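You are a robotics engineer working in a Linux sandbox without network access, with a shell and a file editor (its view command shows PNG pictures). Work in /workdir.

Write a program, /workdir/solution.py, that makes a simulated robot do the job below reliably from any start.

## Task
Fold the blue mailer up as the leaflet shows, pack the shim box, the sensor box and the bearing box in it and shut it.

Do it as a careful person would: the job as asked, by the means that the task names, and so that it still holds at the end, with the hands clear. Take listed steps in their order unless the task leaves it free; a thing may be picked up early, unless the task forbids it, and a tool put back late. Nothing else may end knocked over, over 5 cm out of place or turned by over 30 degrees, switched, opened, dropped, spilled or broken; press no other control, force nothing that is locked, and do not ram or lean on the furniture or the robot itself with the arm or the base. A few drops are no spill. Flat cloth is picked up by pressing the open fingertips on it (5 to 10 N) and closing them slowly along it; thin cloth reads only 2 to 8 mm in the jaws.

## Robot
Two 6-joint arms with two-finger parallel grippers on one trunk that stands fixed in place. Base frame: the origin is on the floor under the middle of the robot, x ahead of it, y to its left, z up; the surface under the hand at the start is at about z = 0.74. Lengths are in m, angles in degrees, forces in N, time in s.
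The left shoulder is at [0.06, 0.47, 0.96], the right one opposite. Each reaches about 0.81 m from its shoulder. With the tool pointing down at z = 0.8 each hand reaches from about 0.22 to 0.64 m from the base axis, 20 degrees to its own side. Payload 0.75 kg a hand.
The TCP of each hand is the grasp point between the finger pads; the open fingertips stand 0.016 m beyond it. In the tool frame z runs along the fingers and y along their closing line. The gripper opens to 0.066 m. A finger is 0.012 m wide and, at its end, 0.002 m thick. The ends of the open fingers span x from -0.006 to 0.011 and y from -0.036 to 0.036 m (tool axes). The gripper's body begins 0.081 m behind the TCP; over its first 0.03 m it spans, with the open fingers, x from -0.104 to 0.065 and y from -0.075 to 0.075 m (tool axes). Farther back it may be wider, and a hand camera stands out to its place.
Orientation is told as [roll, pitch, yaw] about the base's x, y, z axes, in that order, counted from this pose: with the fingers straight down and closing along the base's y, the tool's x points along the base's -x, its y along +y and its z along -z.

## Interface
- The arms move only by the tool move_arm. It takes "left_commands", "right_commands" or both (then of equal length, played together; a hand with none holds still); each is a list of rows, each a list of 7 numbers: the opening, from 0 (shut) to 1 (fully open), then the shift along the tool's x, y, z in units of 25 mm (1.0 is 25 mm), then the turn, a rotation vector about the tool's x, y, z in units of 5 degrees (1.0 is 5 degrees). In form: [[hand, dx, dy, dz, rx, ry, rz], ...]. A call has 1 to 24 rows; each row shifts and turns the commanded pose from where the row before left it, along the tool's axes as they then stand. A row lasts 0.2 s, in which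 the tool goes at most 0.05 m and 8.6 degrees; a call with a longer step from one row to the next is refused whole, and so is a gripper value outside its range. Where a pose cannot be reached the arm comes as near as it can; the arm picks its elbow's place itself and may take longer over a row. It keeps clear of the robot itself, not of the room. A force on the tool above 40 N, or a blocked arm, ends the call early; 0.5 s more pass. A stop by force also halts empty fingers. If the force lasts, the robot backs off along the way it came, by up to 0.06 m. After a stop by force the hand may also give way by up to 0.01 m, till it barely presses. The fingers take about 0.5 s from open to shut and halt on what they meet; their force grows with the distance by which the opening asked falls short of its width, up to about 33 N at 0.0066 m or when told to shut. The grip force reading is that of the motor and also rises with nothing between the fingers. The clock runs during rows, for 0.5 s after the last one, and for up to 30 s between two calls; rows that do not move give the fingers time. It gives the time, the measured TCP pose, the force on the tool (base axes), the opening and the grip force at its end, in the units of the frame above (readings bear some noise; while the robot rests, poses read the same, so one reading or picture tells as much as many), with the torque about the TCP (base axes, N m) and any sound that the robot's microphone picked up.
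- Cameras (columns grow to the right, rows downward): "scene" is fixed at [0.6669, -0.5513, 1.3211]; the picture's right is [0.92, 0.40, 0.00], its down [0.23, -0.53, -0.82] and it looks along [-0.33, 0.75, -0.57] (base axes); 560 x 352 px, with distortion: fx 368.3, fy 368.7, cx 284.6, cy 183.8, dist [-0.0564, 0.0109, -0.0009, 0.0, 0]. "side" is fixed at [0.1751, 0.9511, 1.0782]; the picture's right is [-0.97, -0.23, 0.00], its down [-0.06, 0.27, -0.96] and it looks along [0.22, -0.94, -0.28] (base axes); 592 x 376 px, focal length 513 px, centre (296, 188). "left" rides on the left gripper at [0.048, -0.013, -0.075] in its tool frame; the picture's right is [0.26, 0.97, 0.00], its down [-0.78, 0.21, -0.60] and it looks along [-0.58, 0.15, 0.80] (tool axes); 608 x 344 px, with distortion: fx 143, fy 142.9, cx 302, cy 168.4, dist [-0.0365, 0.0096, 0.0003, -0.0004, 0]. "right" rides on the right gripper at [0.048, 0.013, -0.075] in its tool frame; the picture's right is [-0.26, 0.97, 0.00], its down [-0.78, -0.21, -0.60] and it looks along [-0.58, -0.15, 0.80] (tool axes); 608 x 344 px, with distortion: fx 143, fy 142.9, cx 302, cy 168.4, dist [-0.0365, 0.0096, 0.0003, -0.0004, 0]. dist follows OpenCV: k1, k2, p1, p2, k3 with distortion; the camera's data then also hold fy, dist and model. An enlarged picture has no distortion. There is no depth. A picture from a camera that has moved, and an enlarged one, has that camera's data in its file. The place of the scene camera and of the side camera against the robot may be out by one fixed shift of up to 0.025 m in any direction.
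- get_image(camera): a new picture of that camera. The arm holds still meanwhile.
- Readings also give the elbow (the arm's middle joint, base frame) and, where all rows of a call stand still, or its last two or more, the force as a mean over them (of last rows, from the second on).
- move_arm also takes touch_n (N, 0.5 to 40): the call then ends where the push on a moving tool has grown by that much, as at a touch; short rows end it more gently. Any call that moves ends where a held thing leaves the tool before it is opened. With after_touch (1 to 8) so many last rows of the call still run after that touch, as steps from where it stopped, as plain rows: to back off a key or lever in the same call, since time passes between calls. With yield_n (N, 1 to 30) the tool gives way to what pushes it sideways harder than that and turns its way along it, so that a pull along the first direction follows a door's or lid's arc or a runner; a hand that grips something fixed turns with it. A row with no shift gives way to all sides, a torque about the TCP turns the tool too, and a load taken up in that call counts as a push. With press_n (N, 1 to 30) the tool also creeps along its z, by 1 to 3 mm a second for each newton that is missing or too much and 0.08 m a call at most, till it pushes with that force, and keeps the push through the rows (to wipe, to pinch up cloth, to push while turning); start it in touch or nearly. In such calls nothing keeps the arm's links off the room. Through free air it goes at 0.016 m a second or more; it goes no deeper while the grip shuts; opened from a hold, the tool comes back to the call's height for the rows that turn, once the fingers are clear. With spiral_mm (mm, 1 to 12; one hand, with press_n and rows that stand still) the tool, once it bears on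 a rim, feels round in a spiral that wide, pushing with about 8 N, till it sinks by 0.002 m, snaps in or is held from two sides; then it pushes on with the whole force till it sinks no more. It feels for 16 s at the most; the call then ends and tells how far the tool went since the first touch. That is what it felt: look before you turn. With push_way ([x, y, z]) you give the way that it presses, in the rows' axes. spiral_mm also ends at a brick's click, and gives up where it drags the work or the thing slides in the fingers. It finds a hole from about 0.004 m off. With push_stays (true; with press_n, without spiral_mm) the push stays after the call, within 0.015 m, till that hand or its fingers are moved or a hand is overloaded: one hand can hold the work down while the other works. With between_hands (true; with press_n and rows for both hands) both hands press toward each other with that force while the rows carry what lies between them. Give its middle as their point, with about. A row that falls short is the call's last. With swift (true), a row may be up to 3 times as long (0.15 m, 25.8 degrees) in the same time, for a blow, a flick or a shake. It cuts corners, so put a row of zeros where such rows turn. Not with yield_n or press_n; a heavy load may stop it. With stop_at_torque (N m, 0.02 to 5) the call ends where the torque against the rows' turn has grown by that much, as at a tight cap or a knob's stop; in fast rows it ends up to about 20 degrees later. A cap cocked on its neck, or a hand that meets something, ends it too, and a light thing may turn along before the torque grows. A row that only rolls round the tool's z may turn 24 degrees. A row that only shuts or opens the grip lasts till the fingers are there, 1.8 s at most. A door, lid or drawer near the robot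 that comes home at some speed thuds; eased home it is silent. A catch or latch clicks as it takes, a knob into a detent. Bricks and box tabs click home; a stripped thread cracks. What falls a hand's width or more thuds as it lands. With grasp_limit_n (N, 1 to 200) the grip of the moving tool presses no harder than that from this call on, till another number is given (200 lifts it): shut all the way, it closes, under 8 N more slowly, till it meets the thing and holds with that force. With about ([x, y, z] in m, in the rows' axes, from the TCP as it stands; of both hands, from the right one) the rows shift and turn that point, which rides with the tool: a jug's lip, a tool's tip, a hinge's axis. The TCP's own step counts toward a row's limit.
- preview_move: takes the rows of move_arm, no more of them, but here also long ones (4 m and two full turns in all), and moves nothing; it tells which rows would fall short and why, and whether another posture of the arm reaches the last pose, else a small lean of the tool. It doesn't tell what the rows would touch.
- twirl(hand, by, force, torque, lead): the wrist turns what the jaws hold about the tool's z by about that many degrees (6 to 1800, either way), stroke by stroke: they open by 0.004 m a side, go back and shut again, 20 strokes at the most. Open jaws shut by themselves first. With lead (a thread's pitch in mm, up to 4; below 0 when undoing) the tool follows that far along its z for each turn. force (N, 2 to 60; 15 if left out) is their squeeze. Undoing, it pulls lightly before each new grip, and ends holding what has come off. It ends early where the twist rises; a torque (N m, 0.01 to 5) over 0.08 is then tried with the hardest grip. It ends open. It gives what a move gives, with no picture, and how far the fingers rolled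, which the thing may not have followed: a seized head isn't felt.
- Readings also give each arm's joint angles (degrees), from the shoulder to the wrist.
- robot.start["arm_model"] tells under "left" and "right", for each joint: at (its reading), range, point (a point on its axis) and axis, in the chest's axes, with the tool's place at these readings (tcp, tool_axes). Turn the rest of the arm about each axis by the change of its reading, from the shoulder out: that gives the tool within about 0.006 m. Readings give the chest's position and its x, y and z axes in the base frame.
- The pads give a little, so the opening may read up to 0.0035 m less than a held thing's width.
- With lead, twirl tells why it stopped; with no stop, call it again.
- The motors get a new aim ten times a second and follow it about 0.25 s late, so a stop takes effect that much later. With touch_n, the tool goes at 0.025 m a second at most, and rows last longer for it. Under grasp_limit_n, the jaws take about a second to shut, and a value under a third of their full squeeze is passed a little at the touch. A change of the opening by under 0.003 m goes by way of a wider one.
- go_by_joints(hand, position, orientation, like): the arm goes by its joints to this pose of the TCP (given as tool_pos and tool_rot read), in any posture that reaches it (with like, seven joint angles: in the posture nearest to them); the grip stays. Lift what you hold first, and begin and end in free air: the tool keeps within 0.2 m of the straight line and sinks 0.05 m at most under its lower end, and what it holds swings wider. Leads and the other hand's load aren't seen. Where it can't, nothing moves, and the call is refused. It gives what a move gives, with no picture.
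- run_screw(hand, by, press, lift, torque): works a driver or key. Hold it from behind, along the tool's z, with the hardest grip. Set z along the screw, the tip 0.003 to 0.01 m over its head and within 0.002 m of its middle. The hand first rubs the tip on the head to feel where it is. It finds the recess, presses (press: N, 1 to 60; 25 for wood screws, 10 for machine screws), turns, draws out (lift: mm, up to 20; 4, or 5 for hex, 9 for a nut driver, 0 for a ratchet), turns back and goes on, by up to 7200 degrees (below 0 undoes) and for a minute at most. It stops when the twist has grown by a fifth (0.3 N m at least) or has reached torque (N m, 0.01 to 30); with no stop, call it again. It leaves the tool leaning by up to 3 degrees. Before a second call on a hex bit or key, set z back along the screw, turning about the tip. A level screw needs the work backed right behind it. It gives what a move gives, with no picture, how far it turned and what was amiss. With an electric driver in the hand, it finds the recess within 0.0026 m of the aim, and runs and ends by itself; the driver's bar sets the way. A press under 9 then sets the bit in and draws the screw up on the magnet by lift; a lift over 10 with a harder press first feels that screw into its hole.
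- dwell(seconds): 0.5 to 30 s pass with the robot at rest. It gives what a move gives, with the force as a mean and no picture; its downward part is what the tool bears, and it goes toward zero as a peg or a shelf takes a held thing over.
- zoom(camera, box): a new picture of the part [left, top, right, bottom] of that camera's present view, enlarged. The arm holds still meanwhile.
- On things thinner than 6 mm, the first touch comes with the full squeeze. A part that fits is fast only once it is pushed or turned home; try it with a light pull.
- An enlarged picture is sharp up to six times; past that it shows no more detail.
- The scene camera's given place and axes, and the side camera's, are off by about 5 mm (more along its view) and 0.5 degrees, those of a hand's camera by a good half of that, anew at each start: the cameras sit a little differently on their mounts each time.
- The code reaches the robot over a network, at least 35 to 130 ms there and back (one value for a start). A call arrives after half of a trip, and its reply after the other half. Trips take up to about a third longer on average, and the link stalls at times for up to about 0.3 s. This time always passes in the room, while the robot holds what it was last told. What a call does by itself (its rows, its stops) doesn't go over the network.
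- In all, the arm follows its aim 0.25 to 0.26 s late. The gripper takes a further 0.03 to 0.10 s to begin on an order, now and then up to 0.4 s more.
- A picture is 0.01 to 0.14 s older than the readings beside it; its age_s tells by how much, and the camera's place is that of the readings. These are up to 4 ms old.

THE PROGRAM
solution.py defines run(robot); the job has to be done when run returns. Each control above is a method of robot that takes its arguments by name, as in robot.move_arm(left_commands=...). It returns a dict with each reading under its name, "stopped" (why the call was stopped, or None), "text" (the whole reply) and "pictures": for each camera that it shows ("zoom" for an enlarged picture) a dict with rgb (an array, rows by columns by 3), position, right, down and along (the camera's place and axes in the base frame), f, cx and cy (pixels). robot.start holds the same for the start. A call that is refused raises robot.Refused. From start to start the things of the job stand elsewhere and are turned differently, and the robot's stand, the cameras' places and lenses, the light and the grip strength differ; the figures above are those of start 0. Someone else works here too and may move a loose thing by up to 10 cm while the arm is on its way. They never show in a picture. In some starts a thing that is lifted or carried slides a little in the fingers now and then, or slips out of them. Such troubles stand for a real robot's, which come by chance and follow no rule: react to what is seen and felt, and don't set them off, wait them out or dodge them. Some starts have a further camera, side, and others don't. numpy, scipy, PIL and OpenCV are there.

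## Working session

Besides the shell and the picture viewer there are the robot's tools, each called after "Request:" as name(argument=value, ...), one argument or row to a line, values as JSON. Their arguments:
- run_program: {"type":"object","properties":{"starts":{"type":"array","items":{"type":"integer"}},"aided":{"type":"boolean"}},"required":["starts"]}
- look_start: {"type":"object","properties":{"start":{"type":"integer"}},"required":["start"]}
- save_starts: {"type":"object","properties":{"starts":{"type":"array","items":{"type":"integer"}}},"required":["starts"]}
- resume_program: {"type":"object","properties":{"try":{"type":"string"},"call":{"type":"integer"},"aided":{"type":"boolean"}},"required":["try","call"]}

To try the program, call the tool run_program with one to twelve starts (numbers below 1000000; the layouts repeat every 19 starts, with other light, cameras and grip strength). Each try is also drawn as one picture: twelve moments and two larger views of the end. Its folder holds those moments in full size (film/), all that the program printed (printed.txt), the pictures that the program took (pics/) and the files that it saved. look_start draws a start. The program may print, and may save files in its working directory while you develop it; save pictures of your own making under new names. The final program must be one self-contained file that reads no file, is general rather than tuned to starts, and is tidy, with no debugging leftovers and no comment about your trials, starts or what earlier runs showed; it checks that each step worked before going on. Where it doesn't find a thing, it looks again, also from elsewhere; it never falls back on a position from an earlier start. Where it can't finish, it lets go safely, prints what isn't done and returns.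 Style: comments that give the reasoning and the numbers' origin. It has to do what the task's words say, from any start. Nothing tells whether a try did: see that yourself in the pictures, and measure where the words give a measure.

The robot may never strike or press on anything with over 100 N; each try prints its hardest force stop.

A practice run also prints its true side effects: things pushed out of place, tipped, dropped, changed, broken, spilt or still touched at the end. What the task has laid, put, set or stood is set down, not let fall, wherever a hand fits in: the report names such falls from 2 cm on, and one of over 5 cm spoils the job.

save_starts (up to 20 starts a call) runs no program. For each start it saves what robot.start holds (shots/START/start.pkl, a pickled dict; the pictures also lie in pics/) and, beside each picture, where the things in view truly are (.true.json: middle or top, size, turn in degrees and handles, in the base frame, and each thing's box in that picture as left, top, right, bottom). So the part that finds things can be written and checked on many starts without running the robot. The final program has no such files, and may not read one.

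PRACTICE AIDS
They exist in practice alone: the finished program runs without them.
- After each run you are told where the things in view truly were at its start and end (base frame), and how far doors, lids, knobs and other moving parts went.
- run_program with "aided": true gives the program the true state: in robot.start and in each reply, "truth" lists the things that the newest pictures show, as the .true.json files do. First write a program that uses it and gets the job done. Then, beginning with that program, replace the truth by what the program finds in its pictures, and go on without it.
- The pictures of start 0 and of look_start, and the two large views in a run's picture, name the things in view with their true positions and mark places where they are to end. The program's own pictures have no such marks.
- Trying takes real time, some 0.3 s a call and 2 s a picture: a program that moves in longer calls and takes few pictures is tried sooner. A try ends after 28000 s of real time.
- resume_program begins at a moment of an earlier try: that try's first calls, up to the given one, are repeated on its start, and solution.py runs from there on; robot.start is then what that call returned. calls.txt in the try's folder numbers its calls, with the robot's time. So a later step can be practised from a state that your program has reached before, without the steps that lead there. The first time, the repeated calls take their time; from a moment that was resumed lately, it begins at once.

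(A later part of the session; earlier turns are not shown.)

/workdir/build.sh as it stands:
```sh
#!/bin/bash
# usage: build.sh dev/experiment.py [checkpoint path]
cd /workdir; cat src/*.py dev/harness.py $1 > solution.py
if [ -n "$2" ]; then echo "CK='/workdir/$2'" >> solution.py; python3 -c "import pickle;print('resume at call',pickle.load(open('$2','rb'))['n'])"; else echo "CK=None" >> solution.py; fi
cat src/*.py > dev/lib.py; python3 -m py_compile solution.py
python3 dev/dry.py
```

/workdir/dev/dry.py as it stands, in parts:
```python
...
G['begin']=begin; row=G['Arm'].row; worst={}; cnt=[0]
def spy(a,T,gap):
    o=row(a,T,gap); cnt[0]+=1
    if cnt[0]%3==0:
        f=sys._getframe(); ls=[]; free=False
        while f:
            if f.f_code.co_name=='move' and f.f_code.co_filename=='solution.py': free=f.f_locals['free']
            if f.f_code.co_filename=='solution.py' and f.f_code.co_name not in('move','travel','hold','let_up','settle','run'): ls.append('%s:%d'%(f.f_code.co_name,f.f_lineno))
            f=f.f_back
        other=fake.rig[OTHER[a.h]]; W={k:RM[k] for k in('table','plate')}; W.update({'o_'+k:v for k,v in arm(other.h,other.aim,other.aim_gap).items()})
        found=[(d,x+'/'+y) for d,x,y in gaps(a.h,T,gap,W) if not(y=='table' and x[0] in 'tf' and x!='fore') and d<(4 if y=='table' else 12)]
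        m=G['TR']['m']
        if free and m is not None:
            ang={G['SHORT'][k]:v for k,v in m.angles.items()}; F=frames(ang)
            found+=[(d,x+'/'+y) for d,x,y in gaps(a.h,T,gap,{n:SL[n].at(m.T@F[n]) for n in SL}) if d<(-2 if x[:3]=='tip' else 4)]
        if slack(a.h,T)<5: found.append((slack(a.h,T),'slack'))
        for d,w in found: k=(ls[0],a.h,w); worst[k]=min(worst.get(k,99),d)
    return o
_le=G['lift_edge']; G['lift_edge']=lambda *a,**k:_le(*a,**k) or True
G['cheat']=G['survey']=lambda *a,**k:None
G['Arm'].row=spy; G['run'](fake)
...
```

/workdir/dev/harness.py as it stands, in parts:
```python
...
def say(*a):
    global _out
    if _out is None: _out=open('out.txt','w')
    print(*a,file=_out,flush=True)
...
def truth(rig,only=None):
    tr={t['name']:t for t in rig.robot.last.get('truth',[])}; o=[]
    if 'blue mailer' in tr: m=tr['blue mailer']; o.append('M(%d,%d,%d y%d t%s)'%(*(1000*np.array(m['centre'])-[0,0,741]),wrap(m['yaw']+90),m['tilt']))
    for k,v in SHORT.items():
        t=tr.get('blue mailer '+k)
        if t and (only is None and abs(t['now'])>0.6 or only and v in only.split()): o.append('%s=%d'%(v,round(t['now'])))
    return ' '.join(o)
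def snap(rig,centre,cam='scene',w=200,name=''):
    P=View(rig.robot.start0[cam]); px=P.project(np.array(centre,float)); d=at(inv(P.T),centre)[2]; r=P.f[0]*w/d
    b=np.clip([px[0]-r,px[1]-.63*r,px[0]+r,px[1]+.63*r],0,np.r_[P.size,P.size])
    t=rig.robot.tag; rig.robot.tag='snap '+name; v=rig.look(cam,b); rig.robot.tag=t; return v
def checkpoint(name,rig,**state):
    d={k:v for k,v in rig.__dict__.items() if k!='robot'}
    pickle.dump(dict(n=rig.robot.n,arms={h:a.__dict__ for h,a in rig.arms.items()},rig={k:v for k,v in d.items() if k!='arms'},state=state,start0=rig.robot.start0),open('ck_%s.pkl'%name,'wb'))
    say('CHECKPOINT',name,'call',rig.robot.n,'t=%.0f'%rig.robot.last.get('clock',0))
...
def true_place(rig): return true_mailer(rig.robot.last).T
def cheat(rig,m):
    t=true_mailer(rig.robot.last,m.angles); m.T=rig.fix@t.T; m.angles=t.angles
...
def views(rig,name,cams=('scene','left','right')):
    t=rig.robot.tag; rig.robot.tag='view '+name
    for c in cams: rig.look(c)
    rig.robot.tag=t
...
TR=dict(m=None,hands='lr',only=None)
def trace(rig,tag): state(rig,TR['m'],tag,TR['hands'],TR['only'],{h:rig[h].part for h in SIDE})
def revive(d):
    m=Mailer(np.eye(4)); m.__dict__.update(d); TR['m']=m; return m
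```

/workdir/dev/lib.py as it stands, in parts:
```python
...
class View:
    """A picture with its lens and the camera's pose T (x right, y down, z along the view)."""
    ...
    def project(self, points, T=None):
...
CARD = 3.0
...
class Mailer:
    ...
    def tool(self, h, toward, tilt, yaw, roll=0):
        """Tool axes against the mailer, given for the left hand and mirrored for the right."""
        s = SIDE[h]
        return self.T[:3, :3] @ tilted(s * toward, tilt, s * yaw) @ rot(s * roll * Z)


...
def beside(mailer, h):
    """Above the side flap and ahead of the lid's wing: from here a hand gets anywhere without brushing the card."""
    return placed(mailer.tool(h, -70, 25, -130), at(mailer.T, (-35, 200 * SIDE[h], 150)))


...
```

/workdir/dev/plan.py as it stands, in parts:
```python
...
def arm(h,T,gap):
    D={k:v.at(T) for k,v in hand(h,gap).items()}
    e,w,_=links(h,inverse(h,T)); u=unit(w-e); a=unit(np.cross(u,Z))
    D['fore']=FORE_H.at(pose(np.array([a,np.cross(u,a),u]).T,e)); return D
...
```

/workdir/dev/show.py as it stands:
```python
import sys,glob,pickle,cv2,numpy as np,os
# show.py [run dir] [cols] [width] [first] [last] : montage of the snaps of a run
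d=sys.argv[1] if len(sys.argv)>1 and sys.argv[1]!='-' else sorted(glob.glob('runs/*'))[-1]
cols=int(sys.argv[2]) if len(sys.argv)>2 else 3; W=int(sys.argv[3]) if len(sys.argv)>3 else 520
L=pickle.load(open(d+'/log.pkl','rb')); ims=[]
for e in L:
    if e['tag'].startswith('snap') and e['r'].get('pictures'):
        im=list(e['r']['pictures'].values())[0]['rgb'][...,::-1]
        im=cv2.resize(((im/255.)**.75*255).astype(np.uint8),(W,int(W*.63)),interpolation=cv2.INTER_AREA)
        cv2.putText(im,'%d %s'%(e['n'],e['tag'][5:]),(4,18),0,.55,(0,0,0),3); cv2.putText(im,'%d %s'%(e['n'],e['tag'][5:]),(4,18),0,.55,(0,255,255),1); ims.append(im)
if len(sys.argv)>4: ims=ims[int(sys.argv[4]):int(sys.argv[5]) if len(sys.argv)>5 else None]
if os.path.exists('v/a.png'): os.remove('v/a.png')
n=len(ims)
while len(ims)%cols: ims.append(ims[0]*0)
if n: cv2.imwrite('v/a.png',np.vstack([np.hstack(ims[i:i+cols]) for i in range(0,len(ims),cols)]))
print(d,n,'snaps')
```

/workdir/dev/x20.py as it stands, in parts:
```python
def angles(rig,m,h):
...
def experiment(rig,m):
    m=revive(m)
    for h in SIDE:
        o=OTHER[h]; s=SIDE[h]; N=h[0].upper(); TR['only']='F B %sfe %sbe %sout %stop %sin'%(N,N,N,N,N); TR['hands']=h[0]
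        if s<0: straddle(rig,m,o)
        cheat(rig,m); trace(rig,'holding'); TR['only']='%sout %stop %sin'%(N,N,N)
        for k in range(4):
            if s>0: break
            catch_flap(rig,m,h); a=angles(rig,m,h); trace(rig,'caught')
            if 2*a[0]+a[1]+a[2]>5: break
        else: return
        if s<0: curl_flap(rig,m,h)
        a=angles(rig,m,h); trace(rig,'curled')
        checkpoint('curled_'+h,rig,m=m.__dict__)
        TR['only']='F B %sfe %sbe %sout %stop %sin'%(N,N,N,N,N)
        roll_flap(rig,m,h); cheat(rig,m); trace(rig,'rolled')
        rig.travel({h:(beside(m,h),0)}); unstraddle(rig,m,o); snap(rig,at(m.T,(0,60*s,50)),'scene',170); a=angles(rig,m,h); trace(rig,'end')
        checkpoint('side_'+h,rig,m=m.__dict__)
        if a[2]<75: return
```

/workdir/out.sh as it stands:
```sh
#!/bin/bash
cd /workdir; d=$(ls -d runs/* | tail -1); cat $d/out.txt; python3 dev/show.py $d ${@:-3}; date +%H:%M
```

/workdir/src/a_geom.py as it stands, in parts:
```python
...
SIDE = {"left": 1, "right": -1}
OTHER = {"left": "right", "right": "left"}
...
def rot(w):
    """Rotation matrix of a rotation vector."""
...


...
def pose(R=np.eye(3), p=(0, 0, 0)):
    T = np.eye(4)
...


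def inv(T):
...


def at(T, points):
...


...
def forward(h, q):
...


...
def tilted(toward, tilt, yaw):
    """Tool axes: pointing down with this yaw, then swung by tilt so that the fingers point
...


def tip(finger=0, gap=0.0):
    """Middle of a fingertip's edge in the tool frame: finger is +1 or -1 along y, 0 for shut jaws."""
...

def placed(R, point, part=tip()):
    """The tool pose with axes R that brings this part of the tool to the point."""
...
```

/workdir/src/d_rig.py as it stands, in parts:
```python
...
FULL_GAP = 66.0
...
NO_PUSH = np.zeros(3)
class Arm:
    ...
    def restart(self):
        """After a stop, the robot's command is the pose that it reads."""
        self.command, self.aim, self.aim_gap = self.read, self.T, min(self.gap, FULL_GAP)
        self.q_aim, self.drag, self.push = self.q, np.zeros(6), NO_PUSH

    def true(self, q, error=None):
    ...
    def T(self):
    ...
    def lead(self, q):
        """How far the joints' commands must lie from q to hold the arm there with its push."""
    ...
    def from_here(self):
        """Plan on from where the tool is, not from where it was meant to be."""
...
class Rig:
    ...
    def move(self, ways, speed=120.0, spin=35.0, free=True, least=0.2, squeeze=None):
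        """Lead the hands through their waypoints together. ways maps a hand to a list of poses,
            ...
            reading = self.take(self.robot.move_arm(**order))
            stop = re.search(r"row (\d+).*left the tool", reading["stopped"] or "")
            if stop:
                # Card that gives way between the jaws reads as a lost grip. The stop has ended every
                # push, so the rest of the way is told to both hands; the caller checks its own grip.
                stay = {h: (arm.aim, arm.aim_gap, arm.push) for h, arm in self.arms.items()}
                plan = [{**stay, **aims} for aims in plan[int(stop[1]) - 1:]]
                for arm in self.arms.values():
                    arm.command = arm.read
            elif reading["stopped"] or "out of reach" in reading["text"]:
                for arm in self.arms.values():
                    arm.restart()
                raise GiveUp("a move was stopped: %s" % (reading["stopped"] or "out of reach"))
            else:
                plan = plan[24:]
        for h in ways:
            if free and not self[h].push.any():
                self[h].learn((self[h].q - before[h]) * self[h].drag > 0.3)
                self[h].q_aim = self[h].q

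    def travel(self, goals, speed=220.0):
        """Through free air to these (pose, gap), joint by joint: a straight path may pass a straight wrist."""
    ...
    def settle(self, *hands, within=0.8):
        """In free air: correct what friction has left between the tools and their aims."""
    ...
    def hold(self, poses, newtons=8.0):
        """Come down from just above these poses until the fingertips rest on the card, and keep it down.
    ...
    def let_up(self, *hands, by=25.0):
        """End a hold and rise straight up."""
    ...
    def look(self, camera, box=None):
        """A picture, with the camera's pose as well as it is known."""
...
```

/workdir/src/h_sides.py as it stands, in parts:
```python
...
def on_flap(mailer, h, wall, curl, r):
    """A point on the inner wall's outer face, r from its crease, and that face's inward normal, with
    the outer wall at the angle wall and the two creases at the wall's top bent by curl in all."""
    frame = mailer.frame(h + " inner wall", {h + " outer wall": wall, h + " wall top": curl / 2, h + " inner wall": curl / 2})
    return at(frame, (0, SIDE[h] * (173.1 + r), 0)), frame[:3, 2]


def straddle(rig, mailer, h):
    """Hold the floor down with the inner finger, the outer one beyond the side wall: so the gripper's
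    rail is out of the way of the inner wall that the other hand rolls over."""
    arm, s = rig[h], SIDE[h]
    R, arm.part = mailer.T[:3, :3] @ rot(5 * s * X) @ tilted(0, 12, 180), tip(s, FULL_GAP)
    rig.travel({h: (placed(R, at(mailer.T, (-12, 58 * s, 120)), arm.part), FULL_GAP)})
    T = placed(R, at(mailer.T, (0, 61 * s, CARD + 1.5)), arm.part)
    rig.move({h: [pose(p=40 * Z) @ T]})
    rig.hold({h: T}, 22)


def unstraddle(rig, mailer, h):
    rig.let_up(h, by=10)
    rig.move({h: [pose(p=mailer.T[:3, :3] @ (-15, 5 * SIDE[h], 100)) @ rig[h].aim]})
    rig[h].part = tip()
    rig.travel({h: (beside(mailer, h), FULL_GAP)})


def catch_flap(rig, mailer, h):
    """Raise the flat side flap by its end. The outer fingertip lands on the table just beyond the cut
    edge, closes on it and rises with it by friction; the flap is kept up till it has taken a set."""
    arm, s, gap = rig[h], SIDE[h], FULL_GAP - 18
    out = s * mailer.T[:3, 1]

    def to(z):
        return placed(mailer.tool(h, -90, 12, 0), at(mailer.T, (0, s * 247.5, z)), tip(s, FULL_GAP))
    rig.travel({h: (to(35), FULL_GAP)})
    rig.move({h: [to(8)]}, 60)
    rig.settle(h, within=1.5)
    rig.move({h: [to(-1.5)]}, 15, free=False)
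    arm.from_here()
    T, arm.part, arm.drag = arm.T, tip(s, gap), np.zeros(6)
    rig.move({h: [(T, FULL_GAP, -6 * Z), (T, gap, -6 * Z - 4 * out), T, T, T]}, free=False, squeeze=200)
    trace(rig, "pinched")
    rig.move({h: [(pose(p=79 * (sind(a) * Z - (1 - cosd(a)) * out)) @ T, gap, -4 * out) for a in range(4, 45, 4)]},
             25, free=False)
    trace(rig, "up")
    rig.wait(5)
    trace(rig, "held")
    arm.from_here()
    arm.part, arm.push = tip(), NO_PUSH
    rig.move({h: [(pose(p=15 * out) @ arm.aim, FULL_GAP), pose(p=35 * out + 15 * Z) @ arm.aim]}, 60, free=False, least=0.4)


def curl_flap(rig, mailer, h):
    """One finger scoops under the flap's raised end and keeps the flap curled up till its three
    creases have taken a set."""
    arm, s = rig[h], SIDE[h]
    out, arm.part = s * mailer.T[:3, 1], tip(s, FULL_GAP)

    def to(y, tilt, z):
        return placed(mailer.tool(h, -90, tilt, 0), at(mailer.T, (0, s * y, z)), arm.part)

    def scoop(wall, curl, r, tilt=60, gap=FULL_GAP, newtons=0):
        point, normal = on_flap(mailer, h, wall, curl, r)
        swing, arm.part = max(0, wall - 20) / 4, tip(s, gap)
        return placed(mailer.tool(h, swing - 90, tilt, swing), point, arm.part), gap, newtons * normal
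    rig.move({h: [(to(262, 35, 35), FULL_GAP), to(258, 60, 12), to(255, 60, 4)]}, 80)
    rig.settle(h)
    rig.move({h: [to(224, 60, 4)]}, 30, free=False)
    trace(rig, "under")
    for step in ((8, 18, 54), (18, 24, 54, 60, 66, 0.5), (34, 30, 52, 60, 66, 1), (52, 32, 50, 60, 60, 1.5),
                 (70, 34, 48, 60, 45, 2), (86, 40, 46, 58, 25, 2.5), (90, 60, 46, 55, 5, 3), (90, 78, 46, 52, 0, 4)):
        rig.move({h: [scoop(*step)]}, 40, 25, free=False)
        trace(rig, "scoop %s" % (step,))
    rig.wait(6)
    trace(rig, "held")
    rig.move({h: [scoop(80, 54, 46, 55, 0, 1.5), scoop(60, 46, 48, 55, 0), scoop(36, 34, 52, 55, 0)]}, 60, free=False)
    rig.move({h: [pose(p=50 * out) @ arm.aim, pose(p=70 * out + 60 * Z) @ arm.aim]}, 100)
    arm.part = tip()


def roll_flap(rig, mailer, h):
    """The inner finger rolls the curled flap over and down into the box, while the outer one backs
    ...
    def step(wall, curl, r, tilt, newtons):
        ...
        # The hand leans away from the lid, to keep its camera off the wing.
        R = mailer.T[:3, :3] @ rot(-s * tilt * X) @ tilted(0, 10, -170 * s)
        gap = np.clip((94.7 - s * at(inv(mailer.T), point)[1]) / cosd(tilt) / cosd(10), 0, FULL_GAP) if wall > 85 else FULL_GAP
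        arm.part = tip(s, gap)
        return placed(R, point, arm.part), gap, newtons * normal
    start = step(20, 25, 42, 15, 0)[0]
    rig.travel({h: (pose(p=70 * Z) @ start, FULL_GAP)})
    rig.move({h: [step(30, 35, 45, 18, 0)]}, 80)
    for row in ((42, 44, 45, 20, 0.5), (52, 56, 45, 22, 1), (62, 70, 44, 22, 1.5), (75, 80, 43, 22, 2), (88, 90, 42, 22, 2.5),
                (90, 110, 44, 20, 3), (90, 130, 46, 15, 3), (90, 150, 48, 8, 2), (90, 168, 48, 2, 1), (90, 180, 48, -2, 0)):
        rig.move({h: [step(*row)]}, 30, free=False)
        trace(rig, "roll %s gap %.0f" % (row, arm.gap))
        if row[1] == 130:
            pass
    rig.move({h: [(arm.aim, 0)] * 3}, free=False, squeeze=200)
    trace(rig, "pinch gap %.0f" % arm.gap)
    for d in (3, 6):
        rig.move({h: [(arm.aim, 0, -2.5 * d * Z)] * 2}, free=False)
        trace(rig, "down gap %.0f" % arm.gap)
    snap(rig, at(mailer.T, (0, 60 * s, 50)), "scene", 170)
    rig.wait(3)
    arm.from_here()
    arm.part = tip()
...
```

```bash
cd /workdir; sed -i 's/def spy(a,T,gap):/def spy(a,T,gap,push):/; s/o=row(a,T,gap);/o=row(a,T,gap,push);/' dev/dry.py; python3 - <<'EOF'
s=open('src/d_rig.py').read()
s=s.replace('''        """After a stop, the robot's command is the pose that it reads."""
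        self.command, self.aim, self.aim_gap = self.read, self.T, min(self.gap, FULL_GAP)
        self.q_aim, self.drag, self.push = self.q, np.zeros(6), NO_PUSH
''','''        """After a stop, the robot's command is the one that keeps the arm where it is."""
        self.aim, self.aim_gap = self.T, min(self.gap, FULL_GAP)
        self.q_aim, self.drag, self.push = self.q, np.zeros(6), NO_PUSH
        self.command = forward(self.h, self.q + self.lead(self.q))
''').replace('''                    arm.command = arm.read
''','''                    arm.restart()
''')
open('src/d_rig.py','w').write(s)
s=open('src/h_sides.py').read()
a=s.index('    for row in ((42, 44'); b=s.index('    rig.move({h: [(arm.aim, 0)] * 3}')
s=s[:a]+'''    for row in ((50, 46, 42, 20, 0), (62, 62, 40, 22, 1), (78, 76, 38, 22, 2), (89, 90, 36, 22, 2.5),
                (90, 110, 37, 18, 3), (90, 130, 40, 12, 3), (90, 150, 45, 6, 2), (90, 168, 50, 2, 1), (90, 180, 55, -1, 0)):
        rig.move({h: [step(*row)]}, 30, free=False, squeeze=200)
        trace(rig, "roll %s gap %.0f" % (row, arm.gap))
'''+s[b:]
s=s.replace('''    frame = mailer.frame(h + " inner wall", {h + " outer wall": wall, h + " wall top": curl / 2, h + " inner wall": curl / 2})
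''','''    top = np.interp(curl, (0, 40, 105, 180), (0, 20, 80, 90))
    frame = mailer.frame(h + " inner wall", {h + " outer wall": wall, h + " wall top": top, h + " inner wall": curl - top})
''')
open('src/h_sides.py','w').write(s)
s=open('dev/x20.py').read()
s=s.replace('''        roll_flap(rig,m,h);''','''        if s>0: upright(rig,m,h)
        roll_flap(rig,m,h);''')
s='''def upright(rig,m,h):
    s=SIDE[h]; R=m.tool(h,-112,70,-22,90)
    def to(x,y,z): return placed(R,at(m.T,(x,y*s,z)))
    rig.travel({h:(to(110,220,130),0)}); rig.move({h:[to(100,150,60),to(80,82,60)]})
    for x in (64,60,57):
        rig.move({h:[(to(x,82,60),0,-2*m.T[:3,0])]},20,free=False); trace(rig,'upright')
    rig.move({h:[(to(80,82,60),0,NO_PUSH),to(100,150,60),to(110,220,130)]},60); trace(rig,'upright')
    checkpoint('upright',rig,m=m.__dict__)
'''+s
open('dev/x20.py','w').write(s)
EOF
./build.sh dev/x20.py runs/053_start1/ck_curled_left.pkl
```

```text
resume at call 388Traceback (most recent call last):
  File "/workdir/dev/dry.py", line 8, in <module>
    last=dict([e['r'] for e in L if e['n']<=n and 'clock' in e['r']][-1]); last['text']=''
              ~~~~~~~~~~~~~~~~~~~~~~~~~~~~~~~~~~~~~~~~~~~~~~~~~~~~~~^^^^
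IndexError: list index out of range
```

Request:
resume_program(
  try="053_start1",
  call=388,
  aided=true,
)

```text
start 1: the program ran to its end; ended at 761 s after 33 calls; force stops 0; side effects: none; picture: runs/054_start1/film.png
truly, at the start (base frame, m): blue mailer middle [0.298, -0.024, 0.741], turned -61.0 degrees; shim box middle [0.337, 0.45, 0.748], turned 135.0 degrees; blue mailer inside top [0.301, -0.022, 0.743], turned -61.0 degrees; sensor box middle [0.496, 0.313, 0.748], turned 99.0 degrees; bearing box middle [0.226, -0.379, 0.748], turned 143.0 degrees; blue mailer left lid wing middle [0.407, 0.16, 0.741], turned to 0.0 degrees (shut 90.0, open 0.0); blue mailer left back ear middle [0.323, 0.121, 0.741], turned to 0.0 degrees (shut 90.0, open 0.0); blue mailer right outer wall middle [0.36, -0.138, 0.741], turned to -0.0 degrees (shut 90.0, open 0.0); blue mailer right wall top middle [0.379, -0.173, 0.741], turned to 0.0 degrees (shut 90.0, open 0.0); blue mailer right front ear middle [0.272, -0.169, 0.741], turned to -0.0 degrees (shut 90.0, open 0.0); blue mailer right back ear middle [0.433, -0.081, 0.741], turned to 0.0 degrees (shut 90.0, open 0.0); blue mailer left inner wall middle [0.198, 0.16, 0.741], turned to 0.0 degrees (shut 90.0, open 0.0); blue mailer right inner wall middle [0.398, -0.207, 0.741], turned to 0.0 degrees (shut 90.0, open 0.0); blue mailer front wall middle [0.216, -0.068, 0.741], turned to -0.0 degrees (shut 90.0, open 0.0); blue mailer left wall top middle [0.216, 0.125, 0.741], turned to 0.0 degrees (shut 90.0, open 0.0); blue mailer back wall middle [0.379, 0.021, 0.741], turned to -0.0 degrees (shut 90.0, open 0.0)
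truly, at the end (base frame, m): blue mailer middle [0.403, 0.0, 0.741], turned -93.0 degrees; shim box middle [0.337, 0.45, 0.748], turned 135.0 degrees; blue mailer inside top [0.407, 0.0, 0.743], turned -93.0 degrees; sensor box middle [0.496, 0.313, 0.748], turned 99.0 degrees; bearing box middle [0.226, -0.379, 0.748], turned 143.0 degrees; blue mailer left wall top middle [0.409, 0.139, 0.802], turned to 39.1 degrees (shut 90.0, open 0.0); blue mailer left inner wall middle [0.408, 0.107, 0.82], turned to 65.6 degrees (shut 90.0, open 0.0); blue mailer left lid wing middle [0.491, 0.105, 0.866], turned to 1.4 degrees (shut 90.0, open 0.0); blue mailer right lid wing middle [0.48, -0.113, 0.866], turned to 1.0 degrees (shut 90.0, open 0.0); blue mailer left outer wall middle [0.408, 0.117, 0.77], turned to 51.2 degrees (shut 90.0, open 0.0); blue mailer right inner wall middle [0.392, -0.208, 0.742], turned to -0.1 degrees (shut 90.0, open 0.0); blue mailer left front ear middle [0.373, 0.092, 0.778], turned to 89.4 degrees (shut 90.0, open 0.0); blue mailer right wall top middle [0.394, -0.169, 0.742], turned to 0.4 degrees (shut 90.0, open 0.0); blue mailer right front ear middle [0.364, -0.082, 0.778], turned to 102.4 degrees (shut 90.0, open 0.0); blue mailer right outer wall middle [0.396, -0.129, 0.742], turned to 0.2 degrees (shut 90.0, open 0.0); blue mailer left back ear middle [0.443, 0.089, 0.78], turned to 88.6 degrees (shut 90.0, open 0.0)
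truly, parts that move: blue mailer left lid wing turns from 90 (shut) to 0 (open) degrees: 0 at the start, -0.6 to 2.2 on the way, 1.4 at the end; blue mailer left back ear turns from 90 (shut) to 0 (open) degrees: 0 at the start, 0 to 102.7 on the way, 88.6 at the end; blue mailer right outer wall turns from 90 (shut) to 0 (open) degrees: -0 at the start, -0 to 0.4 on the way, 0.2 at the end; blue mailer right wall top turns from 90 (shut) to 0 (open) degrees: 0 at the start, 0 to 0.4 on the way, 0.4 at the end; blue mailer right front ear turns from 90 (shut) to 0 (open) degrees: -0 at the start, -0 to 102.4 on the way, 102.4 at the end; blue mailer right back ear turns from 90 (shut) to 0 (open) degrees: 0 at the start, 0 to 102.5 on the way, 102.5 at the end; blue mailer left inner wall turns from 90 (shut) to 0 (open) degrees: 0 at the start, 0 to 111 on the way, 65.6 at the end; blue mailer right inner wall turns from 90 (shut) to 0 (open) degrees: 0 at the start, -0.1 to 0 on the way, -0.1 at the end
```

```bash
cd /workdir; ./out.sh
```

```text
holding t711 l[1 244 160] e[-1 1 -2] M(403,1,0 y-3 t0) F=86 B=80 Ltop=31 Lin=11
curled t711 l[1 244 160] e[-1 1 -2] M(403,1,0 y-3 t0) Ltop=31 Lin=11
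CHECKPOINT curled_left call 390 t=711
upright t719 l[60 81 57] e[3 2 3] M(403,1,0 y-3 t0) B=89 Lfe=102 Lbe=103 Lout=49 Ltop=30 Lin=11
upright t720 l[57 81 57] e[4 1 3] M(403,1,0 y-3 t0) B=92 Lfe=102 Lbe=103 Lout=49 Ltop=30 Lin=11
upright t720 l[57 81 57] e[2 1 3] M(402,1,0 y-3 t0) B=92 Lfe=102 Lbe=103 Lout=49 Ltop=30 Lin=11
upright t724 l[113 217 130] e[-1 2 0] M(402,1,0 y-3 t0) F=86 B=81 Lin=11
CHECKPOINT upright call 396 t=724
roll (50, 46, 42, 20, 0) gap 66 t731 l[2 140 106] e[0 -1 0] M(402,1,0 y-3 t0) F=86 B=81 Lfe=102 Lout=53 Ltop=30 Lin=11
roll (62, 62, 40, 22, 1) gap 66 t733 l[2 106 105] e[0 -1 1] M(402,1,0 y-3 t0) F=86 Lfe=102 Lbe=103 Lout=72 Ltop=33 Lin=12
roll (78, 76, 38, 22, 2) gap 66 t735 l[2 72 94] e[0 -2 2] M(402,1,0 y-3 t0) F=86 Lfe=102 Lbe=103 Lout=88 Ltop=46 Lin=16
roll (89, 90, 36, 22, 2.5) gap 46 t737 l[3 54 78] e[-2 -2 2] M(402,1,0 y-3 t0) F=86 Lfe=102 Lbe=103 Lout=91 Ltop=71 Lin=21
roll (90, 110, 37, 18, 3) gap 47 t738 l[3 54 64] e[-2 -2 1] M(402,1,0 y-3 t0) F=86 B=80 Lfe=103 Lbe=100 Lout=91 Ltop=69 Lin=47
roll (90, 130, 40, 12, 3) gap 42 t739 l[3 59 49] e[-2 -4 2] M(402,1,0 y-3 t0) F=86 B=80 Lfe=98 Lbe=94 Lout=90 Ltop=73 Lin=66
roll (90, 150, 45, 6, 2) gap 33 t740 l[3 65 37] e[-1 -3 0] M(402,1,0 y-3 t0) F=86 B=80 Lfe=91 Lbe=89 Lout=89 Ltop=72 Lin=83
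roll (90, 168, 50, 2, 1) gap 18 t742 l[3 76 29] e[-2 -1 -3] M(402,1,0 y-3 t0) F=86 B=81 Lfe=90 Lbe=90 Lout=90 Ltop=71 Lin=102
roll (90, 180, 55, -1, 0) gap 10 t743 l[1 84 25] e[0 1 -6] M(402,0,0 y-3 t0) F=86 B=81 Lfe=90 Lbe=90 Lout=90 Ltop=69 Lin=111
pinch gap 10 t744 l[1 85 25] e[-1 1 -5] M(402,0,0 y-3 t0) F=86 B=81 Lfe=90 Lbe=90 Lout=90 Ltop=69 Lin=111
down gap 10 t745 l[1 85 25] e[-1 1 -5] M(402,0,0 y-3 t0) F=86 B=81 Lfe=90 Lbe=90 Lout=90 Ltop=69 Lin=111
down gap 10 t746 l[1 85 24] e[-1 1 -5] M(402,0,0 y-3 t0) F=86 B=82 Lfe=90 Lbe=90 Lout=90 Ltop=69 Lin=111
open t751 l[-3 92 14] e[3 -2 11] M(402,0,0 y-3 t0) F=86 B=82 Lfe=90 Lbe=90 Lout=90 Ltop=67 Lin=109
rolled t752 l[-2 90 89] e[2 -1 0] M(402,0,0 y-3 t0) F=86 Lfe=89 Lbe=89 Lout=59 Ltop=40 Lin=66
end t761 l[-34 200 150] e[-1 0 0] M(403,0,0 y-3 t0) Lfe=89 Lbe=89 Lout=51 Ltop=39 Lin=66
CHECKPOINT side_left call 421 t=761
runs/054_start1 2 snaps
12:19
```

```bash
cd /workdir; python3 - <<'EOF'
import pickle
for d in ('043','044','045'):
    L=pickle.load(open('runs/%s_start1/log.pkl'%d,'rb'))
    for e in L:
        T={t['name'][12:]:t for t in e['r'].get('truth',[])}
        g=lambda k:'%6.1f'%T[k]['now'] if k in T else '   ---'
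        if any(k in T and T[k]['now']>125 for k in('back wall','front wall')) : print(d,e['n'],e['r'].get('clock'),*[g(k) for k in ('back wall','left back ear','right back ear','lid','front wall','left front ear','right front ear')],e['r'].get('left_wrist_force'))
print([t for t in L[-1]['r'].get('truth',L[-2]['r']['truth']) if 'wall' in t['name']][:1])
EOF
grep -v '^$' runs/044_start1/out.txt | tail -32 | cut -c1-110
```

```text
043 92 146.6  127.0    0.9    ---   -0.5    0.1    0.1    1.1 [4.9, -0.2, 1.4]
043 93 151.1  128.7    0.6    ---   -0.5    0.1    0.1    1.1 [3.1, 0.7, 2.4]
044 91 142.5  127.4    0.9    ---   -0.4    0.1    0.1    1.0 [6.1, -1.5, -0.3]
044 92 144.5  128.4    0.7    ---   -0.4    0.1    0.1    1.0 [5.5, -0.1, 0.6]
044 93 146.1  133.1    0.1    ---   -3.7    0.1    0.1    1.0 [9.0, -3.4, -0.2]
044 94 148.1  133.2    0.1    ---   -3.9    0.1    0.1    1.0 [8.3, -2.9, -1.4]
044 95 149.9  135.2   -0.7    ---   -7.4    0.1    0.1    1.0 [1.1, 2.1, 7.0]
044 96 152.0  135.2   -0.9    ---   -7.4    0.1    0.1    1.0 [0.4, 1.3, 8.0]
044 97 153.1  137.4   -3.6    ---  -11.5    0.1    0.1    1.0 [5.9, -2.4, 11.8]
044 98 155.2  138.0   -5.8    ---  -12.6    0.1    0.1    1.0 [5.3, -1.4, 12.2]
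044 99 156.0  139.1   -7.7    ---  -14.6    0.1    0.1    1.0 [5.0, -2.5, 14.6]
044 100 158.0  139.5   -9.6    ---  -15.3    0.1    0.1    1.0 [5.9, -2.3, 13.5]
044 101 158.8  141.7  -13.3    ---  -19.3    0.1    0.1    1.0 [7.4, -4.4, 14.1]
044 102 160.8  142.5  -16.4    ---  -20.8    0.1    0.1    1.0 [8.9, -4.4, 13.5]
044 103 161.6  142.8  -16.9    ---  -21.3    0.1    0.1    1.0 [9.1, -4.8, 17.5]
044 104 163.7  143.3  -18.3    ---  -22.1    0.1    0.1    1.0 [8.0, -4.9, 17.4]
044 105 164.4  143.4  -18.7    ---  -22.4    0.1    0.1    1.0 [10.3, -6.5, 15.0]
044 106 166.5  143.8  -19.7    ---  -23.1    0.1    0.1    1.0 [9.4, -6.0, 14.9]
044 107 167.4  144.1  -20.2    ---  -23.5    0.1    0.1    1.0 [10.2, -6.4, 14.7]
044 108 169.4  144.6  -21.8    ---  -24.5    0.1    0.1    1.0 [9.8, -5.0, 14.5]
044 109 None  144.6  -21.8    ---  -24.5    0.1    0.1    1.0 None
044 110 170.9  129.0   -6.2    ---   -9.9    0.1    0.1    1.0 [-4.5, 3.0, 5.0]
045 162 268.6   69.8   -6.2   -8.6    ---  132.2    0.3    0.2 [-5.2, 3.0, 6.0]
045 163 270.7   69.8   -6.1   -8.6    ---  132.6    0.2    0.1 [-5.7, 2.2, 5.4]
045 164 272.5   69.8   -6.1   -8.6    ---  139.9   -9.9   -9.5 [-5.7, 3.3, 8.7]
045 165 274.5   69.8   -6.1   -8.6    ---  139.9  -10.3   -9.8 [-6.6, 5.0, 10.2]
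045 166 276.0   69.8   -6.1   -8.6    ---  143.5  -18.2  -18.1 [-11.3, 7.5, 14.4]
045 167 278.1   69.8   -6.1   -8.6    ---  144.3  -20.4  -20.5 [-10.7, 7.4, 14.2]
045 168 278.8   69.8   -6.1   -8.6    ---  144.4  -20.9  -21.0 [-9.2, 5.9, 12.9]
045 169 280.9   69.8   -6.1   -8.6    ---  144.6  -21.6  -21.7 [-9.7, 5.3, 12.6]
045 170 281.9   69.8   -6.1   -8.6    ---  144.6  -21.8  -21.9 [-8.4, 5.3, 12.6]
045 171 283.9   69.8   -6.1   -8.6    ---  144.7  -22.2  -22.3 [-7.4, 4.4, 12.7]
045 172 284.7   69.8   -6.1   -8.6    ---  144.7  -22.2  -22.3 [-9.0, 4.9, 11.2]
045 173 286.7   69.8   -6.1   -8.6    ---  144.7  -22.3  -22.4 [-8.6, 5.1, 11.6]
045 174 287.5   69.8   -6.1   -8.6    ---  144.7  -22.3  -22.4 [-7.1, 4.6, 11.1]
045 175 289.6   69.8   -6.1   -8.6    ---  144.6  -22.3  -22.4 [-7.8, 3.9, 10.5]
045 176 None   69.8   -6.1   -8.6    ---  144.6  -22.3  -22.4 None
[{'name': 'blue mailer right outer wall', 'centre': [0.427, -0.127, 0.742], 'moves': 'turns', 'axis': [-1.0, -0.02, 0.0], 'pivot': [0.426, -0.09, 0.741], 'now': 0.0, 'shut_open': [90.0, 0.0]}]
lean F0.6 t133 l[99 82 44] e[-1 0 2] r[-39 -16 3] e[2 1 0] M(402,7,0 y5 t0) B=47 Lbe=12
lean F1.1 t134 l[89 82 52] e[-1 0 2] r[-39 -16 3] e[2 1 0] M(402,7,0 y5 t0) B=58 Lbe=12
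lean F1.6 t135 l[78 82 58] e[-2 0 1] r[-39 -16 3] e[2 1 0] M(402,7,0 y5 t0) B=70 Lbe=12
lean F1.7 t136 l[64 82 61] e[-1 0 1] r[-39 -16 3] e[3 1 0] M(402,7,0 y5 t0) B=83 Lbe=12
lean F2.0 t138 l[50 82 62] e[-2 0 0] r[-39 -16 3] e[3 1 0] M(402,7,0 y5 t0) B=97 Lbe=12
F6.0 felt 108 t141 l[41 82 60] e[0 -1 0] r[-39 -16 3] e[3 1 0] M(401,8,1 y6 t0) B=106 Lbe=11 Lout=-1 Ltop=1
F8.2 felt 129 t144 l[22 81 51] e[8 -1 4] r[-39 -17 3] e[4 1 0] M(400,8,0 y6 t0) B=128 Lbe=1 Ltop=1 Rfe=1
F6.7 felt 134 t148 l[18 82 48] e[0 -1 0] r[-39 -17 3] e[4 1 0] M(400,8,0 y6 t0) B=133 lid=-4 Ltop=1 Rfe=1
F8.4 felt 136 t152 l[17 81 45] e[-5 -1 -4] r[-39 -17 3] e[4 1 0] M(400,8,0 y6 t0) B=135 lid=-7 Lbe=-1 Ltop=1 R
F12.5 felt 139 t155 l[15 81 43] e[-6 -1 -7] r[-39 -17 3] e[4 1 0] M(400,8,0 y6 t0) B=138 lid=-13 Lbe=-6 Ltop=1
F16.4 felt 141 t158 l[14 81 42] e[-5 -1 -6] r[-39 -17 3] e[4 1 0] M(399,8,0 y6 t0) B=140 lid=-15 Lbe=-10 Ltop=
F19.6 felt 144 t161 l[12 81 40] e[-3 -1 -4] r[-39 -17 3] e[4 1 0] M(399,8,0 y6 t0) B=142 lid=-21 Lbe=-16 Ltop=
F20.0 felt 145 t164 l[11 81 39] e[-3 -1 -3] r[-39 -17 3] e[4 1 0] M(399,9,0 y6 t0) B=143 lid=-22 Lbe=-18 Ltop=
F20.0 felt 145 t166 l[11 81 39] e[-2 -1 -3] r[-39 -17 3] e[4 1 0] M(399,9,0 y6 t0) B=144 lid=-23 Lbe=-20 Ltop=
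F20.0 felt 146 t169 l[11 81 38] e[-2 -1 -2] r[-39 -16 2] e[5 1 1] M(399,9,0 y7 t0) B=145 lid=-24 Lbe=-22 Ltop=
free t177 l[48 173 134] e[-3 1 3] r[-40 -18 28] e[1 1 -1] M(399,9,0 y7 t0) B=82 Lbe=-6 Ltop=1 Rfe=1 Rbe=-9
CHECKPOINT b90 call 113 t=177
```

```bash
cd /workdir; python3 - <<'EOF'
s=open('src/h_sides.py').read()
a=s.index('def straddle('); b=s.index('def catch_flap(')
s=s[:a]+'''def hold_lid(rig, mailer, h):
    """Pinch the lid just above its crease, from the side, and press the mailer down by it. This also
    keeps the back wall at 88 degrees: leaning out, it would lift its ears into the side wall's top."""
    arm, s = rig[h], SIDE[h]
    R = mailer.tool(h, -90, 62, 0, 90)

    def to(y, wall):
        return placed(R, at(mailer.frame("lid", {"back wall": wall}), (129.5 + 14, s * y, CARD / 2)))
    wall, out = mailer.angles["back wall"], s * mailer.T[:3, 1]
    rig.travel({h: (pose(p=130 * out + 60 * Z) @ to(62, wall), FULL_GAP)})
    rig.move({h: [pose(p=20 * out + 10 * Z) @ to(62, wall), (to(62, wall), 30)]}, 80)
    rig.move({h: [(to(62, 88), 12)]}, 30)
    rig.settle(h)
    rig.move({h: [(arm.aim, 0)] * 2}, free=False, squeeze=200)
    arm.drag = np.zeros(6)
    rig.move({h: [(arm.aim, 0, -20 * Z - mailer.T[:3, 0])] * 2}, least=0.4)
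    mailer.angles["back wall"] = 88


def leave_lid(rig, mailer, h):
    arm = rig[h]
    arm.from_here()
    rig.move({h: [(arm.aim, 0, NO_PUSH), (arm.aim, 40)]}, least=0.4, free=False)
    rig.move({h: [pose(p=130 * SIDE[h] * mailer.T[:3, 1] + 60 * Z) @ arm.aim]})


'''+s[b:]
open('src/h_sides.py','w').write(s)
EOF
cat > dev/x20.py <<'EOF'
def angles(rig,m,h):
    views(rig,'x',('scene',h)); cheat(rig,m); return [m.angles[h+' '+k] for k in ('outer wall','wall top','inner wall')]
def experiment(rig,m):
    m=revive(m)
    for h in SIDE:
        o=OTHER[h]; s=SIDE[h]; N=h[0].upper(); TR['only']='F B lid'; TR['hands']=o[0]
        hold_lid(rig,m,o); cheat(rig,m); trace(rig,'holding'); TR['only']='B %sout %stop %sin'%(N,N,N); TR['hands']=h[0]
        for k in range(4):
            catch_flap(rig,m,h); a=angles(rig,m,h); trace(rig,'caught')
            if 2*a[0]+a[1]+a[2]>5 or DRY: break
        else: return
        curl_flap(rig,m,h); a=angles(rig,m,h); trace(rig,'curled')
        checkpoint('curled_'+h,rig,m=m.__dict__)
        TR['only']='F B %sfe %sbe %sout %stop %sin'%(N,N,N,N,N)
        roll_flap(rig,m,h); cheat(rig,m); trace(rig,'rolled')
        rig.travel({h:(beside(m,h),0)}); leave_lid(rig,m,o); rig.travel({o:(beside(m,o),0)}); snap(rig,at(m.T,(0,60*s,50)),'scene',170); a=angles(rig,m,h); trace(rig,'end')
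        checkpoint('side_'+h,rig,m=m.__dict__)
        if a[2]<75 and not DRY: return
EOF
cat >> dev/harness.py <<'EOF'
DRY=False
EOF
sed -i "s/^G\['cheat'\]=/G['DRY']=True; G['cheat']=/" dev/dry.py
sed -i 's/        trace(rig, "scoop %s" % (step,))/    trace(rig, "scoop %s" % (step,))/; /trace(rig, "pinched")/d; /trace(rig, "under")/d' src/h_sides.py
./build.sh dev/x20.py runs/048_start1/ck_ears_right.pkl
```

```text
resume at call 338
dry: 180 s hold_lid:926 r rail/Rwing 1,f-1/Rwing 3; hold_lid:927 r f-1/Rwing -16,rail/Rwing -10,f-1/lid -4; hold_lid:931 r f-1/Rwing -11,rail/Rwing -10,f-1/lid 2; roll_flap:1024 l f+1/Lbe -0,f+1/Lfe 3; hold_lid:926 l rail/Lwing -0; hold_lid:931 l rail/Lwing -11,f+1/Lwing -9,f+1/lid -6
```

```bash
cd /workdir; python3 - <<'EOF'
s=open('src/h_sides.py').read()
s=s.replace('''    R = mailer.tool(h, -90, 62, 0, 90)

    def to(y, wall):
        return placed(R, at(mailer.frame("lid", {"back wall": wall}), (129.5 + 14, s * y, CARD / 2)))
''','''
    def to(wall):
        lid = mailer.frame("lid", {"back wall": wall})
        return placed(lid[:3, :3] @ rot(90 * Y) @ tilted(-90 * s, 68, 0) @ rot(90 * s * Z), at(lid, (129.5 + 14, s * 68, CARD / 2)))
''').replace('to(62, ','to(')
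open('src/h_sides.py','w').write(s)
EOF
./build.sh dev/x20.py runs/048_start1/ck_ears_right.pkl
```

```text
resume at call 338
dry: 180 s hold_lid:927 r rail/Rwing -4,f-1/lid -1,f-1/Rwing -1; hold_lid:931 r f-1/Rwing -16,rail/Rwing -4,f-1/lid 3; roll_flap:1024 l f+1/Lbe -0,f+1/Lfe 3; hold_lid:927 l rail/Lwing -4; hold_lid:931 l rail/Lwing -4,f-1/Lwing -0,f+1/lid -0; roll_flap:1024 r f-1/Rbe -0,f-1/Rfe 3
```

Request:
resume_program(
  try="048_start1",
  call=338,
  aided=true,
)

```text
start 1: the program ran to its end; ended at 708 s after 46 calls; force stops 0; side effects: spares box lid is still touched; spares box right dust is still touched; picture: runs/055_start1/film.png
truly, at the start (base frame, m): blue mailer middle [0.298, -0.024, 0.741], turned -61.0 degrees; shim box middle [0.337, 0.45, 0.748], turned 135.0 degrees; blue mailer inside top [0.301, -0.022, 0.743], turned -61.0 degrees; sensor box middle [0.496, 0.313, 0.748], turned 99.0 degrees; bearing box middle [0.226, -0.379, 0.748], turned 143.0 degrees; blue mailer left lid wing middle [0.407, 0.16, 0.741], turned to 0.0 degrees (shut 90.0, open 0.0); blue mailer left back ear middle [0.323, 0.121, 0.741], turned to 0.0 degrees (shut 90.0, open 0.0); blue mailer right outer wall middle [0.36, -0.138, 0.741], turned to -0.0 degrees (shut 90.0, open 0.0); blue mailer right wall top middle [0.379, -0.173, 0.741], turned to 0.0 degrees (shut 90.0, open 0.0); blue mailer right front ear middle [0.272, -0.169, 0.741], turned to -0.0 degrees (shut 90.0, open 0.0); blue mailer right back ear middle [0.433, -0.081, 0.741], turned to 0.0 degrees (shut 90.0, open 0.0); blue mailer left inner wall middle [0.198, 0.16, 0.741], turned to 0.0 degrees (shut 90.0, open 0.0); blue mailer right inner wall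 middle [0.398, -0.207, 0.741], turned to 0.0 degrees (shut 90.0, open 0.0); blue mailer front wall middle [0.216, -0.068, 0.741], turned to -0.0 degrees (shut 90.0, open 0.0); blue mailer left wall top middle [0.216, 0.125, 0.741], turned to 0.0 degrees (shut 90.0, open 0.0); blue mailer back wall middle [0.379, 0.021, 0.741], turned to -0.0 degrees (shut 90.0, open 0.0)
truly, at the end (base frame, m): blue mailer middle [0.394, -0.004, 0.742], turned -88.0 degrees; shim box middle [0.337, 0.45, 0.748], turned 135.0 degrees; blue mailer inside top [0.398, -0.004, 0.743], turned -88.0 degrees; sensor box middle [0.496, 0.313, 0.748], turned 99.0 degrees; bearing box middle [0.226, -0.379, 0.748], turned 143.0 degrees; blue mailer right lid wing middle [0.46, -0.111, 0.868], turned to 2.3 degrees (shut 90.0, open 0.0); blue mailer right back ear middle [0.428, -0.087, 0.776], turned to 102.5 degrees (shut 90.0, open 0.0); blue mailer lid middle [0.457, -0.002, 0.869], turned to -12.3 degrees (shut 90.0, open 0.0); blue mailer left inner wall middle [0.387, 0.205, 0.742], turned to 0.3 degrees (shut 90.0, open 0.0); blue mailer back wall middle [0.449, -0.002, 0.778], turned to 92.5 degrees (shut 90.0, open 0.0); blue mailer left wall top middle [0.388, 0.166, 0.742], turned to 0.2 degrees (shut 90.0, open 0.0); blue mailer right front ear middle [0.363, -0.09, 0.778], turned to 102.2 degrees (shut 90.0, open 0.0); blue mailer right outer wall middle [0.399, -0.134, 0.742], turned to 0.1 degrees (shut 90.0, open 0.0); blue mailer left lid wing middle [0.453, 0.107, 0.868], turned to 0.7 degrees (shut 90.0, open 0.0); blue mailer left outer wall middle [0.39, 0.126, 0.742], turned to 0.0 degrees (shut 90.0, open 0.0); blue mailer right wall top middle [0.401, -0.174, 0.742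], turned to 0.5 degrees (shut 90.0, open 0.0)
truly, parts that move: blue mailer left lid wing turns from 90 (shut) to 0 (open) degrees: 0 at the start, 0 to 0.8 on the way, 0.7 at the end; blue mailer left back ear turns from 90 (shut) to 0 (open) degrees: 0 at the start, 0 to 102.7 on the way, 102.6 at the end; blue mailer right outer wall turns from 90 (shut) to 0 (open) degrees: -0 at the start, -0 to 0.2 on the way, 0.1 at the end; blue mailer right wall top turns from 90 (shut) to 0 (open) degrees: 0 at the start, 0 to 0.5 on the way, 0.5 at the end; blue mailer right front ear turns from 90 (shut) to 0 (open) degrees: -0 at the start, -0 to 102.6 on the way, 102.2 at the end; blue mailer right back ear turns from 90 (shut) to 0 (open) degrees: 0 at the start, 0 to 102.6 on the way, 102.5 at the end; blue mailer left inner wall turns from 90 (shut) to 0 (open) degrees: 0 at the start, -0.2 to 0.3 on the way, 0.3 at the end; blue mailer right inner wall turns from 90 (shut) to 0 (open) degrees: 0 at the start, -0.1 to 0 on the way, -0.1 at the end
```

```bash
cd /workdir; ./out.sh
```

```text
holding t631 r[57 -73 88] e[8 1 0] M(396,3,1 y-1 t0) F=86 B=92 lid=-11
up t645 l[-4 206 59] e[6 12 -2] M(396,2,1 y0 t0) B=92 Lout=0 Ltop=0 Lin=0
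held t651 l[-3 206 61] e[5 13 -3] M(396,2,1 y0 t0) B=92 Lout=0 Ltop=0 Lin=0
caught t652 l[-3 217 81] e[0 0 0] M(396,2,0 y0 t0) B=92 Lout=0 Ltop=0 Lin=0
up t664 l[-5 207 61] e[6 11 -3] M(396,0,1 y1 t0) B=92 Lout=0 Ltop=0 Lin=0
held t669 l[-3 206 63] e[4 13 -5] M(395,0,1 y1 t0) B=92 Lout=0 Ltop=0 Lin=0
caught t671 l[-4 219 84] e[0 -1 -1] M(395,0,1 y1 t0) B=92 Lout=0 Ltop=0 Lin=0
up t682 l[-1 206 58] e[6 12 0] M(395,-2,1 y1 t0) B=92 Lout=0 Ltop=0 Lin=0
held t688 l[0 205 60] e[5 13 -2] M(395,-2,1 y1 t0) B=92 Lout=0 Ltop=0 Lin=0
caught t690 l[1 217 78] e[-1 0 3] M(395,-2,1 y1 t0) B=92 Lout=0 Ltop=0 Lin=0
up t700 l[-2 206 59] e[5 12 -1] M(394,-4,1 y2 t0) B=92 Lout=0 Ltop=0 Lin=0
held t706 l[0 205 61] e[3 13 -3] M(394,-4,1 y2 t0) B=92 Lout=0 Ltop=0 Lin=0
caught t708 l[0 216 82] e[0 0 -1] M(394,-4,1 y2 t0) B=92 Lout=0 Ltop=0 Lin=0
runs/055_start1 0 snaps
12:25
```

```bash
cd /workdir; git -C . status >/dev/null 2>&1 || (git init -q . 2>/dev/null; echo nogit); python3 - <<'EOF'
s=open('src/h_sides.py').read()
s=s.replace('''def hold_lid(''','''def straddle(rig, mailer, h):
    """Hold the floor down with the inner finger, the outer one beyond the side wall: so the gripper's
    rail is out of the way of the inner wall that the other hand rolls over."""
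    arm, s = rig[h], SIDE[h]
    R, arm.part = mailer.T[:3, :3] @ rot(5 * s * X) @ tilted(0, 12, 180), tip(s, FULL_GAP)
    rig.travel({h: (placed(R, at(mailer.T, (-12, 58 * s, 120)), arm.part), FULL_GAP)})
    T = placed(R, at(mailer.T, (0, 61 * s, CARD + 1.5)), arm.part)
    rig.move({h: [pose(p=40 * Z) @ T]})
    rig.hold({h: T}, 22)


def unstraddle(rig, mailer, h):
    rig.let_up(h, by=10)
    rig.move({h: [pose(p=mailer.T[:3, :3] @ (-15, 5 * SIDE[h], 100)) @ rig[h].aim]})
    rig[h].part = tip()
    rig.travel({h: (beside(mailer, h), FULL_GAP)})


def hold_lid(''',1)
open('src/h_sides.py','w').write(s)
EOF
cat > dev/x21.py <<'EOF'
def tipsnap(rig,h,tag):
    a=rig[h]; v=View(rig.robot.start0[h]); p=v.project(a.part,a.mount); rig.robot.tag='snap '+tag
    rig.look(h,[p[0]-45,p[1]-28,p[0]+45,p[1]+28]); rig.robot.tag=''
    I=inv(rig.fix@true_place(rig)); say(tag,rig.robot.n,np.round(at(I@a.T,a.part),1),'F',a.force,truth(rig,'Lout Ltop Lin'))
def experiment(rig,m):
    m=mailer=revive(m); h='left'; straddle(rig,m,'right'); cheat(rig,m); checkpoint('straddle',rig,m=m.__dict__)
    arm, s, gap = rig[h], SIDE[h], FULL_GAP - 18
    out = s * mailer.T[:3, 1]
    def to(z): return placed(mailer.tool(h, -90, 12, 0), at(mailer.T, (0, s * 248.5, z)), tip(s, FULL_GAP))
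    for k in range(2):
        rig.travel({h: (to(35), FULL_GAP)}); rig.move({h: [to(8)]}, 60); rig.settle(h, within=1.5)
        rig.move({h: [to(-1.5)]}, 15, free=False); arm.part=tip(s,66); tipsnap(rig,h,'landed')
        arm.from_here(); T, arm.part, arm.drag = arm.T, tip(s, gap), np.zeros(6)
        rig.move({h: [(T, FULL_GAP, -6 * Z), (T, gap, -6 * Z - 4 * out), T, T, T]}, free=False, squeeze=200); tipsnap(rig,h,'pinched')
        rig.move({h: [(T, gap, - 4 * out)]*2}, free=False); tipsnap(rig,h,'unloaded')
        for z in (1,2.5,5):
            rig.move({h: [(pose(p=z*Z)@T, gap, - 4 * out)]*2}, free=False); tipsnap(rig,h,'z%.1f'%z)
        arm.from_here(); arm.push=NO_PUSH; rig.move({h:[(pose(p=15*out+10*Z)@arm.aim,66)]})
EOF
./build.sh dev/x21.py runs/048_start1/ck_ears_right.pkl
```

```text
nogit
resume at call 338
dry: 29 s straddle:924 r tip-1/floor -2
```

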